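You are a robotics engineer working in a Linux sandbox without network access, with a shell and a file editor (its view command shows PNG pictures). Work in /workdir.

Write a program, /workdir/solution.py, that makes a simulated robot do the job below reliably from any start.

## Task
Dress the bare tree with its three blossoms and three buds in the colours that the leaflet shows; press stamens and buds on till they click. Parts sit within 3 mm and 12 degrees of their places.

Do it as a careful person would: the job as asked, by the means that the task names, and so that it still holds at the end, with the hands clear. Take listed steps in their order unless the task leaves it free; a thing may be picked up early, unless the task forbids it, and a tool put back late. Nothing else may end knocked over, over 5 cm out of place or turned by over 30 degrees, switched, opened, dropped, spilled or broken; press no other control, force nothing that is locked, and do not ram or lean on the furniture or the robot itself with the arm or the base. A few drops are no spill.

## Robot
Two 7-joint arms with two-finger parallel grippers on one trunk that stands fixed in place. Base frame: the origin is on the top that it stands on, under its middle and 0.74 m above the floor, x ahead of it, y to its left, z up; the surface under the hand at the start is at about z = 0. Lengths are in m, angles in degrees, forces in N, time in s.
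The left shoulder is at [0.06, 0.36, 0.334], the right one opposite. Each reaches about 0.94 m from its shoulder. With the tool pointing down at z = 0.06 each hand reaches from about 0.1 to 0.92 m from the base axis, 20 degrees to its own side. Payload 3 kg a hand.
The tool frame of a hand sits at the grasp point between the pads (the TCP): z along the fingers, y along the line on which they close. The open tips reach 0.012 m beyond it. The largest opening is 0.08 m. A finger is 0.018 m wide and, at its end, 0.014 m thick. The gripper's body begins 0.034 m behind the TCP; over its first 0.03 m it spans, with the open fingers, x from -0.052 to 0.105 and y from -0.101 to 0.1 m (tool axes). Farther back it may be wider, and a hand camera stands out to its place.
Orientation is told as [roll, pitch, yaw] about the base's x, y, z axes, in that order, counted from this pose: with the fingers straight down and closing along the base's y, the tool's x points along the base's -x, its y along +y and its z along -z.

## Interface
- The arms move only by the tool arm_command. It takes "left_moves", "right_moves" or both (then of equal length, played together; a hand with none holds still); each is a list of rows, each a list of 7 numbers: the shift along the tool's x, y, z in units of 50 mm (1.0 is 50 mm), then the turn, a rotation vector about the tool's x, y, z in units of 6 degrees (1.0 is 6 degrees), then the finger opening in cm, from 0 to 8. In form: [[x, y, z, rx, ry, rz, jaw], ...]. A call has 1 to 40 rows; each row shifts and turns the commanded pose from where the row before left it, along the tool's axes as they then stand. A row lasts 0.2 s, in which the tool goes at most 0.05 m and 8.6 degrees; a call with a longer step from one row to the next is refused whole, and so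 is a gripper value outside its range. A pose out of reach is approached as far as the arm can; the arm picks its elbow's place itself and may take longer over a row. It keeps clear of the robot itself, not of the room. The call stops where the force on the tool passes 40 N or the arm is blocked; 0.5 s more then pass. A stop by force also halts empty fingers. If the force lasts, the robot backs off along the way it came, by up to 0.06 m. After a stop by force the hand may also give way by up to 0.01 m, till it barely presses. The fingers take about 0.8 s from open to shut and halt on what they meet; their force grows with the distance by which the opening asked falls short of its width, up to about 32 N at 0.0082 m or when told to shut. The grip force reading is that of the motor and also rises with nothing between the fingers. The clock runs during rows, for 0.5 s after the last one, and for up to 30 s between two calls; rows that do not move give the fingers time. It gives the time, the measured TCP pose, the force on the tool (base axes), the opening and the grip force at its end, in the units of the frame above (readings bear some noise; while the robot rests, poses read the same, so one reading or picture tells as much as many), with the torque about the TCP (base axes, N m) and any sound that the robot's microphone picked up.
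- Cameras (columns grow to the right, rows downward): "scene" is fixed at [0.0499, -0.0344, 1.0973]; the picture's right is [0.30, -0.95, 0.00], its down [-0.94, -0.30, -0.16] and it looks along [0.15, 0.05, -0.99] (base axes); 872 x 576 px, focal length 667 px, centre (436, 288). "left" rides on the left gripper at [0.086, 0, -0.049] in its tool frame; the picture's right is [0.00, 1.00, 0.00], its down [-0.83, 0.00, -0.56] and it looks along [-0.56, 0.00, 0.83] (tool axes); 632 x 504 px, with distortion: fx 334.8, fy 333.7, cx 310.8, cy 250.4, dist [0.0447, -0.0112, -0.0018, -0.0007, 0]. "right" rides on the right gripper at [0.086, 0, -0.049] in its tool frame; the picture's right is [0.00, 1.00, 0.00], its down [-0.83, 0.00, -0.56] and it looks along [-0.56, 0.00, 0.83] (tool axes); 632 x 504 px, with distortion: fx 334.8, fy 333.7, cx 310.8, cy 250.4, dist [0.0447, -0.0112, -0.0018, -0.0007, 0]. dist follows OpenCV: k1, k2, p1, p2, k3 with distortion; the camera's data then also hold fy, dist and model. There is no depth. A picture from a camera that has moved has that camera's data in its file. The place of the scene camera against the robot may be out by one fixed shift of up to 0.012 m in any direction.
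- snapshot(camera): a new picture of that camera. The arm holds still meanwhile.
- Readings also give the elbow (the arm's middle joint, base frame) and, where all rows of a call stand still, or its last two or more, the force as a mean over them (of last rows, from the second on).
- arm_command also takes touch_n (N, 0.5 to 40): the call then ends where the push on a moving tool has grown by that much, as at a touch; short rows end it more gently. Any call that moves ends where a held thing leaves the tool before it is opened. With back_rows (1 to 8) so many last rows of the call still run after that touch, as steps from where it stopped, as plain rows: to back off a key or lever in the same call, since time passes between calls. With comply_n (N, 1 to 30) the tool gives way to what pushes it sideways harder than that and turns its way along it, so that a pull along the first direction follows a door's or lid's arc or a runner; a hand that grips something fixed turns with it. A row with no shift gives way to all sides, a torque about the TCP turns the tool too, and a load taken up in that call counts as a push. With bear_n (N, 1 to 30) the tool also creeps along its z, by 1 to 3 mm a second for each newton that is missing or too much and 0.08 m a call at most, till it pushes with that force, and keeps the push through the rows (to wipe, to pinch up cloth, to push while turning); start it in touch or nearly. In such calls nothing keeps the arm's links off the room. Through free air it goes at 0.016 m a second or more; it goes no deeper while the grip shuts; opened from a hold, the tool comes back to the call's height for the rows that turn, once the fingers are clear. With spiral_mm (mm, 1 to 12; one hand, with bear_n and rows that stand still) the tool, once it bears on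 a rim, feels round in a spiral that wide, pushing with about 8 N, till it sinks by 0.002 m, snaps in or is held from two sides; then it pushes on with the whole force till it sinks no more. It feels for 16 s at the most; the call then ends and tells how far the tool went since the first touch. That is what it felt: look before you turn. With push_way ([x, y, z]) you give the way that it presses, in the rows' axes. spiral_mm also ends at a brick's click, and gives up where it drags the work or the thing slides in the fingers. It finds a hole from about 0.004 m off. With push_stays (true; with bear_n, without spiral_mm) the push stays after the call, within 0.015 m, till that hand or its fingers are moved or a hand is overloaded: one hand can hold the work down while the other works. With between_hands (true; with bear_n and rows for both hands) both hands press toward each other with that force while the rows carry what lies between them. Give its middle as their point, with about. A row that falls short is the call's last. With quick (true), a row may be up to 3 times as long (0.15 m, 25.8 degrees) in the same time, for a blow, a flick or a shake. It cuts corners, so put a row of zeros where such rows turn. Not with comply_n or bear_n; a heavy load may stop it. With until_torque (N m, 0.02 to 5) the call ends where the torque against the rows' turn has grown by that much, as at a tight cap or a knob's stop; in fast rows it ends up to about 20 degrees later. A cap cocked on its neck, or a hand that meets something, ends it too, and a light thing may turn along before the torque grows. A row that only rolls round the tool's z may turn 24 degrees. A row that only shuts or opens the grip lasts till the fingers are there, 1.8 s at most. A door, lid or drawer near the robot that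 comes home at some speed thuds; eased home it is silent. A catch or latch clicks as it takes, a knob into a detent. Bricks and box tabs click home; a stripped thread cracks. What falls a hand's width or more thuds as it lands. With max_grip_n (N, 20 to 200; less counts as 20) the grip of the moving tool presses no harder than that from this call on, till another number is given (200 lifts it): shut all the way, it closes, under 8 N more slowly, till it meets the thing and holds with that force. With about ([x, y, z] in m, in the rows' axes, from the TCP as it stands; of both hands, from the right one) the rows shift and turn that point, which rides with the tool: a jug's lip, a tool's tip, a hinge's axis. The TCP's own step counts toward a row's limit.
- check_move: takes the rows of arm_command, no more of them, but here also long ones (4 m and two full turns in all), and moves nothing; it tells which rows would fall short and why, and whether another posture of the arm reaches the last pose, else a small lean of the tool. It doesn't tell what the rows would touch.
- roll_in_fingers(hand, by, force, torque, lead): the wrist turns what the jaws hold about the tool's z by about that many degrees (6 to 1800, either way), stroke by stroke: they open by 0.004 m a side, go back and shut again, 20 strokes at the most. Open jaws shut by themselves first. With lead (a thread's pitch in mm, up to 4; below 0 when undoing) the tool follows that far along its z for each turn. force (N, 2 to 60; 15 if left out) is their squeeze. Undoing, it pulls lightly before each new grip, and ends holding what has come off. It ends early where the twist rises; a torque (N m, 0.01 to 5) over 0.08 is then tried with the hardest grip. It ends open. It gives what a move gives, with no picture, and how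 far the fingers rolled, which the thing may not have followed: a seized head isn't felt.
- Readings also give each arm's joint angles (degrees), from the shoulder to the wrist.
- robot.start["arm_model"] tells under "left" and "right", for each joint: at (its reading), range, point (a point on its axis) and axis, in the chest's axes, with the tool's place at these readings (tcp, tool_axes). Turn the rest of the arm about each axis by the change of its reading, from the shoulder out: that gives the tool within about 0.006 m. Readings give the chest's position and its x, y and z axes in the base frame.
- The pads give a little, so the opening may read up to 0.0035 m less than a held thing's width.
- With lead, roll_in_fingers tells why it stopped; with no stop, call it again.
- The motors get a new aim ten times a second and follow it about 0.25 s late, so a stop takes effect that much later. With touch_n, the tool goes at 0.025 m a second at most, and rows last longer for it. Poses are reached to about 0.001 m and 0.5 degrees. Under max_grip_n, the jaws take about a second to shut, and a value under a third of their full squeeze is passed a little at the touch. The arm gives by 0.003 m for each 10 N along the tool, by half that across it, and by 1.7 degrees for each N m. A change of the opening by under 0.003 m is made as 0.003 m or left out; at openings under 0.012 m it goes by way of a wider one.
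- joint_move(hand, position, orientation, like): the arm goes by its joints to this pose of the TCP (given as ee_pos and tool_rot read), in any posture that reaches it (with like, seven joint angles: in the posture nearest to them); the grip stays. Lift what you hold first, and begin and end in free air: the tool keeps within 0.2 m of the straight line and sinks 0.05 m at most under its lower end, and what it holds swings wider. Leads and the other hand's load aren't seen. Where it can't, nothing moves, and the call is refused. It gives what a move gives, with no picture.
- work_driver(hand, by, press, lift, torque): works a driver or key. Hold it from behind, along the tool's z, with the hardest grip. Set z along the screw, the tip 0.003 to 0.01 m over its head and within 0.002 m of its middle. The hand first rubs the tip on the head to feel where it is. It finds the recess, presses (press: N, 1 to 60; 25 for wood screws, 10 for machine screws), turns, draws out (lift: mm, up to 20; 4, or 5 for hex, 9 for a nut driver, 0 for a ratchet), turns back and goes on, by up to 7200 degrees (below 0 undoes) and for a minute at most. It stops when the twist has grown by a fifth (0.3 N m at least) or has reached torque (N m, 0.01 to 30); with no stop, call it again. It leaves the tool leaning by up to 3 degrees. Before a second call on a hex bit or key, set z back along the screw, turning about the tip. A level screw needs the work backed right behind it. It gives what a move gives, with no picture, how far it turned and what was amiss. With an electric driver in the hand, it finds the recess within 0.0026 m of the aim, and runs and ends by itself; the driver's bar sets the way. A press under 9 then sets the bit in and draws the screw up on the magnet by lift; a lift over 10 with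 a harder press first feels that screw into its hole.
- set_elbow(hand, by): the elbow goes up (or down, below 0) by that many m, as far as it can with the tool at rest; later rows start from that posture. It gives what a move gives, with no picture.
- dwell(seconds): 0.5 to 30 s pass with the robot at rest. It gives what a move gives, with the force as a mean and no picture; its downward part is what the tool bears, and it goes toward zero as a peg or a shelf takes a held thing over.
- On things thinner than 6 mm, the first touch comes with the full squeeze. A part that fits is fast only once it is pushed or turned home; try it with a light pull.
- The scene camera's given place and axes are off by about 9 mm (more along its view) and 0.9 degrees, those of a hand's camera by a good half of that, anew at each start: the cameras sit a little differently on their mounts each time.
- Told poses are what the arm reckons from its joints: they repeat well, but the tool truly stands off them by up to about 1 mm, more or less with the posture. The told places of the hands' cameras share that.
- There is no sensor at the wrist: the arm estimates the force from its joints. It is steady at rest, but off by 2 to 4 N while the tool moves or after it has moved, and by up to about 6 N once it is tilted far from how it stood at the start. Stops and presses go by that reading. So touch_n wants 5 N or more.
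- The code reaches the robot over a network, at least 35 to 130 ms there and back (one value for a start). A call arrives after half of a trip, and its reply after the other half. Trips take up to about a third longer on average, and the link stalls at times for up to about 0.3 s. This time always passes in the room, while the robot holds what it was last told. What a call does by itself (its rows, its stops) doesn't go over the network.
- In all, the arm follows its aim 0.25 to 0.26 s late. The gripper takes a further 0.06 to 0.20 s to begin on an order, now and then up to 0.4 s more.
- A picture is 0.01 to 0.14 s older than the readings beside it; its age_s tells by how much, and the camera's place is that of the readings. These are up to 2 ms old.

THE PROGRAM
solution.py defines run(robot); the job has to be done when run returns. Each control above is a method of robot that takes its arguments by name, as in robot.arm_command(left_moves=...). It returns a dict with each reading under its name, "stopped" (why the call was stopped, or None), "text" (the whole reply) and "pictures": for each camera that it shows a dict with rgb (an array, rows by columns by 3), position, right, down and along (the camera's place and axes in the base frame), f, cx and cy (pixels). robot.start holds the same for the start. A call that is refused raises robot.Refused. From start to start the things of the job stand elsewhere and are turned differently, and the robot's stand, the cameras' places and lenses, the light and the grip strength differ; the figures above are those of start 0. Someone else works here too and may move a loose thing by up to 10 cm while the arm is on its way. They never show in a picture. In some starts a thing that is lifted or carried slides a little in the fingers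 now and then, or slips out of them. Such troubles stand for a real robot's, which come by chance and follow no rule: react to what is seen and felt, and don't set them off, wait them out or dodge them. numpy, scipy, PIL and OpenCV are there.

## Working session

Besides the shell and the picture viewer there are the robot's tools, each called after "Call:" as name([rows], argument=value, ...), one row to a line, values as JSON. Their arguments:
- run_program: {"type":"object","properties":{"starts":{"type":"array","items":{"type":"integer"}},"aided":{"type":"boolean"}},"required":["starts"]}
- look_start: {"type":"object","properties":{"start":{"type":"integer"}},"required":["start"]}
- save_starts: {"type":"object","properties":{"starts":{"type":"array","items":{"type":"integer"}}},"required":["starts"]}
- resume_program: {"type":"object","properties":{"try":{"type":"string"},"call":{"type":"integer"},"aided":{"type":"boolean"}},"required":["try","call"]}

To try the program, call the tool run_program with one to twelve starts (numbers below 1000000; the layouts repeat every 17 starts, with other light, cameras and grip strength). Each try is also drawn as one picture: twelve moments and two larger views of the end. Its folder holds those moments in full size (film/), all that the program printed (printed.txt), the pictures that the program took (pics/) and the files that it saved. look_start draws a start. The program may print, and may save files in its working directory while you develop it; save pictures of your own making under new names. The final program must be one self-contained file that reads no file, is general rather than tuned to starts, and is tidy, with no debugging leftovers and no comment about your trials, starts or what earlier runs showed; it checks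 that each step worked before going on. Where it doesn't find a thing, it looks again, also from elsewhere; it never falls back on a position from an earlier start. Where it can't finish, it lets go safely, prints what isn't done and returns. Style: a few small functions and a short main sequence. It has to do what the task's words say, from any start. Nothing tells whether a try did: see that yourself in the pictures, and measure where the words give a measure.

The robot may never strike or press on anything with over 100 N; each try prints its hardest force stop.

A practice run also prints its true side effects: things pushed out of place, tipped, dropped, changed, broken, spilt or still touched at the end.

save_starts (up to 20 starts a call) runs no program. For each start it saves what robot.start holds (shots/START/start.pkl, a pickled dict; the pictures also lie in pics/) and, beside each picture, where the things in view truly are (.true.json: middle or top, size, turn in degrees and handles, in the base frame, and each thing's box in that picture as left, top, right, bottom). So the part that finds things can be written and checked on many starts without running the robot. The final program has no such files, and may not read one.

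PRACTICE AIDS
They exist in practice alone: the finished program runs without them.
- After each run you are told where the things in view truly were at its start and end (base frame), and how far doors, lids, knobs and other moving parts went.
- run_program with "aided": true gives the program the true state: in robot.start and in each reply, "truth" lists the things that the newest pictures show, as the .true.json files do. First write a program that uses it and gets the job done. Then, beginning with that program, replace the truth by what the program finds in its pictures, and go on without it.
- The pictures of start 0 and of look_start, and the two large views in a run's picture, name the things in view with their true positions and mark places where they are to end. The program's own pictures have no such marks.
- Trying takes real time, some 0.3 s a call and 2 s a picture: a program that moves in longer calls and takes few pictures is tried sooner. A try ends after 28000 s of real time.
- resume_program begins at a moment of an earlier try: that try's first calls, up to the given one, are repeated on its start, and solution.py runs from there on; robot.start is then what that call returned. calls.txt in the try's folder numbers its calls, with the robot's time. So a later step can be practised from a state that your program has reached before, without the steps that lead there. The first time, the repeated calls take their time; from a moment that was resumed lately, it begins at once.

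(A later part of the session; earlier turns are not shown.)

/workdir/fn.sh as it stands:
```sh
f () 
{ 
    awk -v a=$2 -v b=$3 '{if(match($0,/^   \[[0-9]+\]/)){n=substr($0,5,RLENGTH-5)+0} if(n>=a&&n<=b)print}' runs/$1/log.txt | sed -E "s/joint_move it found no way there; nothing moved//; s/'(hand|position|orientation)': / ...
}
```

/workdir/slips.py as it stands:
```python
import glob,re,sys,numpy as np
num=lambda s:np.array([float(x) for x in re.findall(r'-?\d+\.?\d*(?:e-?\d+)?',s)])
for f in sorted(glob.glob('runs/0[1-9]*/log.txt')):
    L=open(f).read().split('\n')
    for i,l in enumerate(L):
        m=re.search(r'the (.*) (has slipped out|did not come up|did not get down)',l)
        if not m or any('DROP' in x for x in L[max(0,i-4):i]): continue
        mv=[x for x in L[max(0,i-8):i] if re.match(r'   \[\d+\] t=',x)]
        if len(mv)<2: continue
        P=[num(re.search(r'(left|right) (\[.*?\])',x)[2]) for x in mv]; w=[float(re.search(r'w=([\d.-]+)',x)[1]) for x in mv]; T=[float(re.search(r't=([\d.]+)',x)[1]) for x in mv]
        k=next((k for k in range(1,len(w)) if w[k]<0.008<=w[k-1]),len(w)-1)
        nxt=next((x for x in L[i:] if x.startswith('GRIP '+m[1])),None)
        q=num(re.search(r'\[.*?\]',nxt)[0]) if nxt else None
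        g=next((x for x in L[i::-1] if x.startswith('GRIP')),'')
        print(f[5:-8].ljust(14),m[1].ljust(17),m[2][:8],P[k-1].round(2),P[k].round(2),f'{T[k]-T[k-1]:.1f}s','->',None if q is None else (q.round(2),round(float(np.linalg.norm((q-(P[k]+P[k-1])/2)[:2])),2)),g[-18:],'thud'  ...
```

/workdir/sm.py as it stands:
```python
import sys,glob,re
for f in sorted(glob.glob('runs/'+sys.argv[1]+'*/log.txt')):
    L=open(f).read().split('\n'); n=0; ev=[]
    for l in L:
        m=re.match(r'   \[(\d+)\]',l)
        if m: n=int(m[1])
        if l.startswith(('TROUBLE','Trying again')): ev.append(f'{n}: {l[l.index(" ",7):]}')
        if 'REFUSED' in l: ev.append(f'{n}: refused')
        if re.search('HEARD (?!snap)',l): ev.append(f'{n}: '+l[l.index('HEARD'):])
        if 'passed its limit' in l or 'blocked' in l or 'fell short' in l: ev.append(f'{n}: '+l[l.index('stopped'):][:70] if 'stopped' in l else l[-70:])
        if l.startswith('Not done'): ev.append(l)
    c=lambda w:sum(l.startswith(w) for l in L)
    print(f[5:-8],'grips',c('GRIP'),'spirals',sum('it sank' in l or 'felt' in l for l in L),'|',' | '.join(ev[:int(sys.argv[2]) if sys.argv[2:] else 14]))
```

```bash
cd /workdir; python sm.py 033 40; python slips.py | grep ^033
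```

```text
033_start1003 grips 26 spirals 3 | 439:  the yellow stamen did not come up.
033_start1005 grips 25 spirals 4 | 
033_start1006 grips 33 spirals 5 | 263: refused | 555:  the pink bud has slipped out of the fingers.
033_start1015 grips 26 spirals 2 | 329:  the yellow stamen has moved. | 620:  something is in the way of the pink bud on peg 6.
033_start1017 grips 30 spirals 5 | 70:  something is in the way of the pink large ring on peg 1. | 159:  the white large ring has slipped out of the fingers. | 250:  the pink small ring has slipped in the fingers. | 396:  the yellow stamen has moved. | 433:  the yellow stamen has slipped out of the fingers. | 473: stopped (right hand): the force on the tool passed its limit at 49 N ( | 473:  the right arm stopped on its way. | 501: stopped (right hand): the force on the tool passed its limit at 43 N ( | 501:  the right arm stopped on its way.
033_start1019 grips 24 spirals 3 | 100: refused | 103: refused | 104: refused | 106: refused | 107: refused | 109: refused | 109:  the right arm finds no free way. | 585:  the gravel is not where it was.
033_start1003  yellow stamen     did not  [0.44 0.18 0.03] [0.44 0.18 0.07] 1.8s -> (array([0.44, 0.18, 0.01]), 0.0)  regrips 0 cost 26 
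033_start1006  pink bud          has slip [ 0.56 -0.37  0.07] [ 0.55 -0.33  0.08] 1.4s -> (array([ 0.54, -0.34,  0.01]), 0.02)  regrips 0 cost 30 
033_start1017  white large ring  has slip [0.32 0.31 0.1 ] [0.33 0.27 0.13] 1.6s -> (array([0.33, 0.27, 0.01]), 0.02)  regrips 0 cost 41 
033_start1017  yellow stamen     has slip [ 0.26 -0.23  0.05] [ 0.25 -0.25  0.04] 2.2s -> (array([ 0.24, -0.25,  0.02]), 0.01) regrips 1 cost 140 
```

```bash
cd /workdir; . fn.sh; f 033_start1017 452 503 230 | grep -v '^track'; grep -E '\[(473|501)\]' runs/033_start1017/log.txt; echo; f 033_start1017 60 84 200
```

```text
   [452] joint right [0.4041, -0.3164, 0.1151] [-0.4, 64.9, -40.5] w=0.0246 err 0.7 dq 0.3 J [-12, 25, 3, 129, 27, 88, 14]  
measure yellow stamen 0.9 [ 0.3201 -0.2447  0.017 ] [-0.0224 -0.9956  0.0913]
GRIP yellow stamen [ 0.3203 -0.2338  0.0159] [-0.0225 -0.9997  0.    ] right regrips 1 cost 140
   [454] arm_c right [0.4039, -0.3162, 0.1149] [-0.3, 64.9, -40.4] w=0.0276   
   [455] joint right [0.39, -0.3073, 0.1279] [41.4, 47.5, 1.7] w=0.0276 err 0.2 dq 0.6 J [-12, 16, 3, 138, 33, 80, -14]  
   [456] joint right [0.3193, -0.2622, 0.0736] [-0.2, -27.8, 88.8] w=0.0276 err 0.5 dq 12.7 J [6, -2, 13, 170, 87, 27, -154]  
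still there yellow stamen True [-1.2  2.5  0. ] 0.86
   [458] arm_c right [0.3202, -0.2493, 0.025] [-0.1, -27.9, 88.8] w=0.0276   
   [459] arm_c right [0.32, -0.2495, 0.0247] [-0.1, -27.9, 88.8] w=0.0127   
   [460] arm_c right [0.3194, -0.2542, 0.04] [-0.1, -27.9, 88.8] w=0.0127   
   [461] joint right [0.3191, -0.2144, 0.05] [20.2, -28.6, 72.7] w=0.0127 err 0.8 dq 3.6 J [7, 9, 13, 163, 76, 34, -131]  
   [462] joint right [0.296, -0.1959, 0.0602] [36.9, -13.3, 62.2] w=0.0127 err 0.7 dq 0.5 J [14, 8, 7, 160, 54, 44, -96]  
   [463] joint right [0.2697, -0.2102, 0.0706] [41.0, 12.7, 58.8] w=0.0127 err 0.4 dq 0.3 J [18, 8, 4, 158, 31, 54, -60]  
   [464] joint right [0.2584, -0.2485, 0.0824] [29.9, 38.1, 51.6] w=0.0127 err 0.6 dq 0.3 J [21, 8, 1, 156, 11, 62, -28]  
   [465] joint right [0.2463, -0.2467, 0.0431] [0.2, 52.0, 29.9] w=0.0127 err 0.2 dq 1.6 J [29, 19, 1, 151, 0, 62, 0]  
   [466] arm_c right [0.2405, -0.2502, 0.0345] [0.3, 52.0, 30.0] w=0.0127   
   [467] arm_c right [0.2406, -0.2499, 0.0274] [0.3, 52.0, 30.0] w=0.0127   
   [468] arm_c right [0.2399, -0.2507, 0.0273] [0.3, 52.0, 30.0] w=0.0248   
   [469] arm_c right [0.2593, -0.2395, 0.0739] [0.3, 51.9, 30.0] w=0.0248   
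   [470] joint right [0.2948, -0.2757, 0.0867] [0.0, 50.2, -20.1] w=0.0248 err 0.9 dq 0.3 J [5, 11, 2, 152, 22, 66, 8]  
   [472] joint right [0.2079, -0.1793, 0.1376] [5.4, 61.9, 101.8] w=0.0248 err 0.6 dq 3.8 J [67, 7, 3, 151, -23, 82, -12]  
   [473] joint right [0.2164, -0.1779, 0.09] [-1.1, 63.3, 97.9] w=0.0248 err 23.3 dq 5.7 J [70, 17, -1, 149, -27, 76, -7] stopped (right hand): the force on the tool passed its limit at 49 N (the readings are fro 
Trying again: the right arm stopped on its way.
   [474] arm_c right [0.2187, -0.1748, 0.2705] [0.4, 64.0, 99.2] w=0.0248   
   [475] joint right [0.4006, -0.4003, 0.6202] [0.0, 0.2, 0.0] w=0.0248 err 0.7 dq 0.3 J [-6, -31, 0, 106, 0, 105, -7]  
   [476] joint left [0.5022, 0.2595, 0.3217] [0.2, 33.8, 0.0] w=0.0248 err 0.7 dq 4.2 J [6, 6, 4, 111, 5, 97, 9]  
   [478] joint left [0.3883, 0.3417, 0.2977] [-0.3, 49.9, 4.8] w=0.0248 err 0.8 dq 0.5 J [1, -2, 0, 128, 4, 104, 4]  
   [480] joint left [0.4628, 0.0214, 0.3213] [0.1, 33.9, 0.0] w=0.0248 err 1.5 dq 0.7 J [31, 14, 2, 100, 17, 95, 30]  
   [482] joint left [0.3353, 0.0229, 0.2817] [0.2, 56.0, -24.9] w=0.0248 err 0.9 dq 1.6 J [40, 18, 3, 105, 15, 111, 16]  
   [484] joint left [0.4011, 0.3995, 0.62] [-0.2, 0.1, 0.0] w=0.0248 err 1.2 dq 0.5 J [-6, -31, 0, 106, 0, 105, -6]  
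   [485] joint right [0.5027, -0.4205, 0.3208] [-0.2, 34.1, -0.2] w=0.0248 err 0.8 dq 0.2 J [-6, 5, 0, 112, -4, 97, -5]  
   [487] joint right [0.3886, -0.5016, 0.2972] [0.4, 49.8, -4.9] w=0.0248 err 0.4 dq 5.5 J [-12, 1, -6, 123, -9, 104, -11]  
   [489] joint right [0.462, -0.1794, 0.3213] [-0.3, 34.0, 0.0] w=0.0248 err 0.7 dq 12.1 J [7, 3, 12, 115, 10, 95, 17]  
   [491] joint right [0.3344, -0.183, 0.2816] [0.1, 56.2, 25.4] w=0.0248 err 0.7 dq 17.7 J [12, 3, 18, 126, 4, 107, 4]  
board [0.3503 0.0685 0.009 ] 0.46
   [493] joint right [0.3998, -0.4014, 0.6207] [0.1, -0.3, -0.3] w=0.0248 err 1.6 dq 0.4 J [-6, -32, 0, 106, 0, 105, -6]  
   [494] joint left [0.3346, 0.0725, 0.2466] [0.2, 0.0, -23.0] w=0.0248 err 1.0 dq 1.7 J [45, -19, 2, 153, 0, 46, 23]  
LOOSE white large ring [ 0.19 -0.01], pink bud [0.21 0.01], yellow stamen [ 0.23 -0.25], yellow stamen [ 0.17 -0.13], pink bud [ 0.45 -0.31], pink bud [ 0.39 -0.3 ]
   [496] joint left [0.3997, 0.4007, 0.6206] [-0.2, -0.1, -0.1] w=0.0248 err 1.0 dq 0.4 J [-6, -32, 0, 106, 0, 105, -7]  
   [497] joint right [0.294, -0.2759, 0.0844] [-0.1, 50.0, -19.9] w=0.0248 err 0.5 dq 0.1 J [5, 11, 2, 153, 22, 65, 8]  
   [499] joint right [0.2816, -0.2592, 0.1211] [-1.6, 51.5, -0.9] w=0.0248 err 0.2 dq 5.5 J [10, 6, 6, 151, 11, 74, 8]  
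   [500] joint right [0.22, -0.1761, 0.1055] [-0.4, 65.1, 99.8] w=0.0248 err 0.6 dq 2.0 J [70, 15, 0, 148, -28, 80, -8]  
   [501] joint right [0.2212, -0.1745, 0.0758] [-9.4, 58.2, 91.6] w=0.0248 err 10.5 dq 6.5 J [69, 16, 0, 151, -30, 70, -2] stopped (right hand): the force on the tool passed its limit at 43 N (the readings are fro 
Trying again: the right arm stopped on its way.
   [502] arm_c right [0.2237, -0.1682, 0.2707] [-7.8, 59.7, 92.9] w=0.0248   
   [503] joint right [0.3997, -0.4004, 0.6203] [0.2, 0.1, 0.0] w=0.0248 err 0.6 dq 0.2 J [-7, -31, 0, 106, 0, 105, -7]  
   [473] t=719.0 joint right [0.2164, -0.1779, 0.09] [-1.1, 63.3, 97.9] F[0.2, -5.0, 5.3] w=0.0248 err 23.3 dq 5.7 J [70, 17, -1, 149, -27, 76, -7] stopped (right hand): the force on the tool passed its limit at 49 N (the readings are fro 
   [501] t=758.9 joint right [0.2212, -0.1745, 0.0758] [-9.4, 58.2, 91.6] F[2.7, -2.4, 1.2] w=0.0248 err 10.5 dq 6.5 J [69, 16, 0, 151, -30, 70, -2] stopped (right hand): the force on the tool passed its limit at 43 N (the readings are fro 

   [60] arm_c right [0.3509, 0.2794, 0.0278] [0.1, 0.2, -160.0] w=0.0701   
   [61] arm_c right [0.3509, 0.2795, 0.0282] [0.1, 0.2, -160.0] w=0.0548   
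   [62] arm_c right [0.3507, 0.2789, 0.077] [0.1, 0.2, -160.1] w=0.0548   
   [63] joint right [0.3506, 0.2792, 0.0967] [0.1, 0.2, -160.0] w=0.0548 err 0.4 dq 3.0 J [63, 44, 3, 90, -3, 47, -133]  
   [64] joint right [0.3339, 0.2432, 0.1356] [0.1, 0.2, -160.0] w=0.0548 err 0.3 dq 1.8 J [62, 33, 4, 101, -3, 46, -132]  
   [65] joint right [0.3169, 0.2033, 0.1657] [0.1, 0.2, -160.1] w=0.0548 err 0.5 dq 3.7 J [61, 24, 5, 112, -3, 44, -132]  
   [66] joint right [0.2988, 0.1612, 0.1879] [0.1, 0.2, -160.0] w=0.0548 err 0.4 dq 5.4 J [60, 15, 5, 122, -2, 43, -133]  
track [0.1 0.5 0.5] [ 0.35 -0.08  0.24]
in fingers pink large ring was [-0.1  0.  19.2] is [-1.5  1.4 18.3] [ 0.  -0.1] 0.93
   [68] arm_c right [0.2993, 0.1629, 0.1648] [0.1, 0.2, -160.0] w=0.0548  stopped in row 6 (right hand): the force on the tool changed by as much as was asked; the  
   [69] arm_c right [0.2993, 0.163, 0.1648] [0.1, 0.2, -160.0] w=0.0548   
   [70] arm_c right [0.2992, 0.163, 0.1877] [0.1, 0.2, -160.0] w=0.0548   
Trying again: something is in the way of the pink large ring on peg 1.
   [71] joint right [0.3199, 0.2097, 0.1602] [-0.4, -0.2, -150.0] w=0.0548 err 0.5 dq 2.7 J [61, 26, 5, 110, -2, 44, -143]  
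   [72] joint right [0.3353, 0.247, 0.1302] [-0.2, 0.0, -141.2] w=0.0548 err 0.8 dq 0.6 J [64, 34, 2, 100, -1, 45, -153]  
   [73] joint right [0.3505, 0.2823, 0.0893] [-0.2, 0.1, -130.5] w=0.0548 err 0.7 dq 0.4 J [65, 45, 1, 89, -1, 46, -164]  
   [74] joint right [0.3603, 0.3099, 0.045] [0.1, 0.1, -120.2] w=0.0548 err 0.4 dq 0.9 J [67, 55, -1, 77, 1, 48, -174]  
   [75] arm_c right [0.3599, 0.3097, 0.035] [0.1, 0.0, -119.8] w=0.0548   
   [76] arm_c right [0.3601, 0.31, 0.028] [0.1, 0.0, -119.8] w=0.0548   
   [77] arm_c right [0.3603, 0.3099, 0.0269] [0.1, 0.0, -119.8] w=0.0668   
   [78] arm_c right [0.3599, 0.3094, 0.0786] [0.1, 0.0, -119.8] w=0.0668   
   [79] joint right [0.3661, 0.1911, 0.2088] [0.0, 0.0, -160.0] w=0.0668 err 0.5 dq 0.4 J [61, 22, 0, 108, 0, 50, -139]  
   [80] joint right [0.3996, -0.3999, 0.6202] [0.2, 0.1, 0.1] w=0.0668 err 0.5 dq 1.8 J [-5, -31, -1, 106, 0, 105, -6]  
   [81] joint left [0.3811, 0.3148, 0.1074] [0.0, 20.0, 19.7] w=0.08 err 0.7 dq 2.5 J [2, -1, 3, 157, 12, 42, 14]  
   [83] joint left [0.3997, 0.376, 0.0653] [0.3, 65.1, 60.2] w=0.08 err 0.3 dq 0.6 J [-26, 30, 4, 132, 33, 79, 13]  
measure pink large ring 0.81 [0.3609 0.3087 0.0166] [-0.0673  0.0535  0.9963]
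GRIP pink large ring [0.3609 0.3087 0.009 ] [0. 0. 1.] right regrips 0 cost 42
```

```bash
cd /workdir; . fn.sh; f 033_start1015 612 634 200; echo; f 033_start1019 92 114 260; echo;  f 033_start1019 574 590 200; grep -E '\[(70|620)\]' runs/033_start1017/log.txt runs/033_start1015/log.txt
```

```text
   [612] arm_c left [0.3167, -0.3092, 0.0772] [0.1, 0.1, -10.0] w=0.02   
   [613] joint left [0.336, -0.2715, 0.113] [0.0, -0.1, -20.2] w=0.02 err 0.8 dq 0.3 J [66, 40, 1, 94, -1, 46, 47]  
   [614] joint left [0.349, -0.2291, 0.1453] [0.3, 0.1, -30.6] w=0.02 err 0.5 dq 2.0 J [62, 32, 2, 102, -2, 46, 35]  
   [615] joint left [0.3575, -0.182, 0.1723] [-0.1, 0.1, -40.7] w=0.02 err 0.3 dq 1.5 J [60, 23, 2, 112, -1, 45, 21]  
   [616] joint left [0.3597, -0.1369, 0.1927] [0.2, 0.0, -50.0] w=0.02 err 0.7 dq 2.7 J [56, 16, 3, 120, -1, 44, 10]  
track [ 0.3 -0.2  0.1] [ 0.05  0.01 -0.03]
in fingers pink bud was [ 0.5  0.  17.9] is [ 0.1  0.8 18.5] [-0.7  0.9] 0.82
   [618] arm_c left [0.3599, -0.1378, 0.1739] [0.7, -0.4, -50.0] w=0.02  stopped in row 6 (left hand): the force on the tool changed by as much as was asked; the c 
   [619] arm_c left [0.3599, -0.1378, 0.1739] [0.7, -0.4, -50.0] w=0.02   
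   [620] arm_c left [0.3589, -0.1378, 0.1915] [0.7, -0.4, -50.0] w=0.02   
Trying again: something is in the way of the pink bud on peg 6.
   [621] joint left [0.3793, -0.1892, 0.1542] [0.1, -0.4, -43.1] w=0.02 err 0.5 dq 0.4 J [58, 27, 2, 108, -2, 44, 18]  
   [622] joint left [0.3925, -0.2338, 0.1081] [-0.3, -0.1, -36.4] w=0.02 err 1.0 dq 0.6 J [59, 39, 2, 96, -1, 45, 25]  
   [623] joint left [0.3993, -0.2692, 0.052] [0.2, 0.0, -30.0] w=0.02 err 0.9 dq 0.5 J [62, 51, 0, 84, 0, 45, 32]  
   [624] joint left [0.4, -0.2695, 0.0461] [0.1, 0.0, -30.0] w=0.02 err 1.0 dq 0.5 J [61, 51, 0, 84, 0, 45, 32]  
   [625] arm_c left [0.3997, -0.2693, 0.0358] [0.2, 0.0, -30.0] w=0.02   
   [626] arm_c left [0.3998, -0.2697, 0.0279] [0.2, 0.0, -30.0] w=0.02   
   [627] arm_c left [0.3997, -0.2696, 0.0278] [0.2, 0.0, -30.0] w=0.032   
   [628] arm_c left [0.3996, -0.2692, 0.0788] [0.2, 0.0, -30.0] w=0.032   
   [629] joint left [0.4346, -0.2117, 0.1673] [0.0, -0.1, -30.0] w=0.032 err 0.4 dq 0.4 J [56, 34, 0, 95, 0, 51, 27]  
   [630] joint left [0.4007, 0.3994, 0.6196] [-0.1, -0.2, -0.2] w=0.032 err 1.0 dq 0.6 J [-6, -32, 0, 106, 0, 105, -7]  
   [631] joint right [0.4495, -0.3101, 0.0906] [0.1, 50.2, -39.9] w=0.0325 err 0.2 dq 0.3 J [-8, 24, 3, 128, 26, 73, 17]  
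   [633] joint right [0.3989, -0.269, 0.1164] [-0.2, 5.1, -0.2] w=0.0325 err 0.1 dq 1.2 J [16, -4, -1, 162, 2, 27, 13]  
measure pink bud 1.0 [ 0.3997 -0.2689  0.0264] [-0.0538  0.0249  0.9982]
GRIP pink bud [ 0.3997 -0.2689  0.009 ] [0. 0. 1.] right regrips 0 cost 25

   [92] arm_c left [0.285, -0.0253, 0.1477] [-0.3, -0.6, 180.0] w=0.067   
   [93] arm_c left [0.2848, -0.0254, 0.201] [-0.3, -0.6, 180.0] w=0.067   
track [-0.1 -0.  -0.2] [-0.02 -0.06  0.03]
sits red large ring on peg 2 True [-0.2  0.3 -0.4] 0.85
RESULT red large ring on peg 2 True
KEPT 94
JOB white large ring on peg 3
   [95] joint left [0.3998, 0.4009, 0.6202] [-0.1, 0.0, 0.2] w=0.067 err 0.9 dq 0.2 J [-6, -31, 0, 106, 0, 105, -6]  
   [96] joint right [0.181, -0.1187, 0.1182] [0.2, 20.0, 19.9] w=0.067 err 0.3 dq 1.7 J [57, -12, 2, 169, 20, 41, 22]  
   [97] joint right [0.1807, -0.1186, 0.0979] [0.2, 20.1, 20.0] w=0.067 err 0.5 dq 1.7 J [58, -7, 2, 168, 22, 36, 20]  
   [99] joint right [0.1901, -0.1677, 0.1332] [3.8, 35.6, 22.6] w=0.067 err 0.5 dq 0.8 J [45, -11, 0, 165, 19, 60, 9]  
   [100] REFUSED  {'right', [0.215, -0.221, 0.108], [-0.0, 65.0, -60.0], 'like': [0.776, 2.224, 0.104, 171.0, 58.402, 68.387, 6.312]}
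   [101] joint right [0.1977, -0.1704, 0.1424] [-0.7, 43.2, -19.4] w=0.067 err 0.7 dq 0.5 J [32, -14, 1, 168, 38, 62, 23]  
   [102] joint right [0.2032, -0.1875, 0.1446] [-0.9, 50.8, -32.8] w=0.067 err 0.5 dq 1.0 J [21, -13, 2, 170, 44, 66, 21]  
   [103] REFUSED  {'right', [0.215, -0.221, 0.108], [-0.0, 65.0, -60.0], 'like': [0.776, 2.224, 0.104, 171.0, 58.402, 68.387, 6.312]}
   [104] REFUSED  {'right', [0.215, -0.221, 0.108], [-0.0, 65.0, -60.0], 'like': [0.776, 2.224, 0.104, 171.0, 58.402, 68.387, 6.312]}
   [105] joint right [0.2088, -0.2045, 0.1335] [0.4, 58.8, -45.3] w=0.067 err 0.3 dq 0.4 J [10, -7, 1, 171, 50, 69, 15]  
   [106] REFUSED  {'right', [0.215, -0.221, 0.108], [-0.0, 65.0, -60.0], 'like': [0.776, 2.224, 0.104, 171.0, 58.402, 68.387, 6.312]}
   [107] REFUSED  {'right', [0.215, -0.221, 0.108], [-0.0, 65.0, -60.0], 'like': [0.776, 2.224, 0.104, 171.0, 58.402, 68.387, 6.312]}
   [108] joint right [0.2352, -0.199, 0.1299] [5.8, 58.1, -41.0] w=0.067 err 0.6 dq 0.4 J [10, -4, 0, 167, 52, 68, 12]  
   [109] REFUSED  {'right', [0.215, -0.221, 0.108], [-0.0, 65.0, -60.0], 'like': [0.776, 2.224, 0.104, 171.0, 58.402, 68.387, 6.312]}
Trying again: the right arm finds no free way.
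   [110] joint right [0.2794, -0.2266, 0.1853] [0.3, 65.0, -39.8] w=0.067 err 0.4 dq 3.6 J [6, -2, -4, 155, 38, 86, 18]  
   [112] joint right [0.2134, -0.1548, 0.1476] [-1.6, 34.7, -1.8] w=0.067 err 0.4 dq 1.5 J [40, -13, 1, 164, 25, 60, 23]  
   [113] joint right [0.1802, -0.1192, 0.0982] [-0.1, 19.9, 20.0] w=0.067 err 0.7 dq 2.8 J [57, -7, 3, 168, 22, 36, 20]  
measure white large ring 0.89 [ 0.1586 -0.1277  0.0086] [-0.0688 -0.0618  0.9957]
GRIP white large ring [ 0.1586 -0.1277  0.    ] [0. 0. 1.] right regrips 1 cost 133

   [575] arm_c left [0.3995, 0.4002, 0.62] [-0.1, 0.1, -0.1] w=0.0355   
   [576] joint right [0.3999, -0.3998, 0.6206] [0.1, -0.2, 0.1] w=0.0314 err 0.6 dq 0.1 J [-7, -32, 0, 106, 0, 105, -7]  
   [577] joint left [0.4621, -0.1861, 0.2667] [-0.3, 3.4, -91.9] w=0.0355 err 0.4 dq 1.6 J [53, 28, 1, 89, -3, 66, -36]  
   [578] joint left [0.3579, -0.3069, 0.0773] [0.1, 0.1, -90.2] w=0.0355 err 0.4 dq 0.7 J [66, 51, 1, 80, -1, 50, -24]  
still there pink bud True [0.2 0.2 0. ] 0.84
   [580] arm_c left [0.3579, -0.3071, 0.0273] [0.0, 0.0, -90.2] w=0.0355   
   [581] arm_c left [0.3579, -0.3071, 0.0272] [0.0, 0.0, -90.2] w=0.0196   
   [582] arm_c left [0.3578, -0.3067, 0.0763] [0.0, 0.0, -90.2] w=0.0196   
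   [583] joint left [0.367, -0.2541, 0.1264] [-0.2, 0.1, -99.3] w=0.0196 err 0.9 dq 0.8 J [62, 38, 2, 94, -1, 48, -35]  
   [584] joint left [0.3671, -0.1974, 0.1638] [-0.1, 0.0, -107.4] w=0.0196 err 0.9 dq 2.9 J [58, 27, 3, 108, -2, 46, -45]  
   [585] joint left [0.3602, -0.1381, 0.1909] [-0.2, 0.0, -115.0] w=0.0196 err 0.9 dq 4.8 J [54, 16, 5, 120, -2, 45, -55]  
Trying again: the gravel is not where it was.
   [587] arm_c left [0.3597, -0.137, 0.2703] [-0.1, -0.1, -115.0] w=0.0196   
   [588] joint left [0.4022, -0.0902, 0.2732] [-3.7, 2.3, -99.8] w=0.0196 err 0.5 dq 2.4 J [50, 9, 3, 116, 0, 60, -47]  
   [589] joint left [0.4432, -0.0299, 0.2766] [-6.6, 6.8, -82.5] w=0.0196 err 0.5 dq 5.3 J [46, 8, -1, 115, 2, 66, -38]  
   [590] joint left [0.4692, 0.0219, 0.282] [-8.6, 11.0, -67.9] w=0.0196 err 0.7 dq 1.6 J [37, 8, 2, 114, 2, 72, -29]  
runs/033_start1017/log.txt:   [70] t=92.5 arm_c right [0.2992, 0.163, 0.1877] [0.1, 0.2, -160.0] F[-0.1, -1.5, -3.1] w=0.0548   
runs/033_start1017/log.txt:   [620] t=937.3 joint left [0.1898, 0.0035, 0.1076] [0.2, 20.1, -159.8] F[-0.2, 0.8, 0.4] w=0.0248 err 0.3 dq 7.6 J [67, 2, 6, 156, -44, 30, -48]  
runs/033_start1015/log.txt:   [70] t=97.4 arm_c left [0.2973, 0.0629, 0.1871] [0.0, -1.1, 115.0] F[-1.4, -0.9, -1.6] w=0.067   
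runs/033_start1015/log.txt:   [620] t=945.7 arm_c left [0.3589, -0.1378, 0.1915] [0.7, -0.4, -50.0] F[-2.9, -0.3, -1.3] w=0.02   
```

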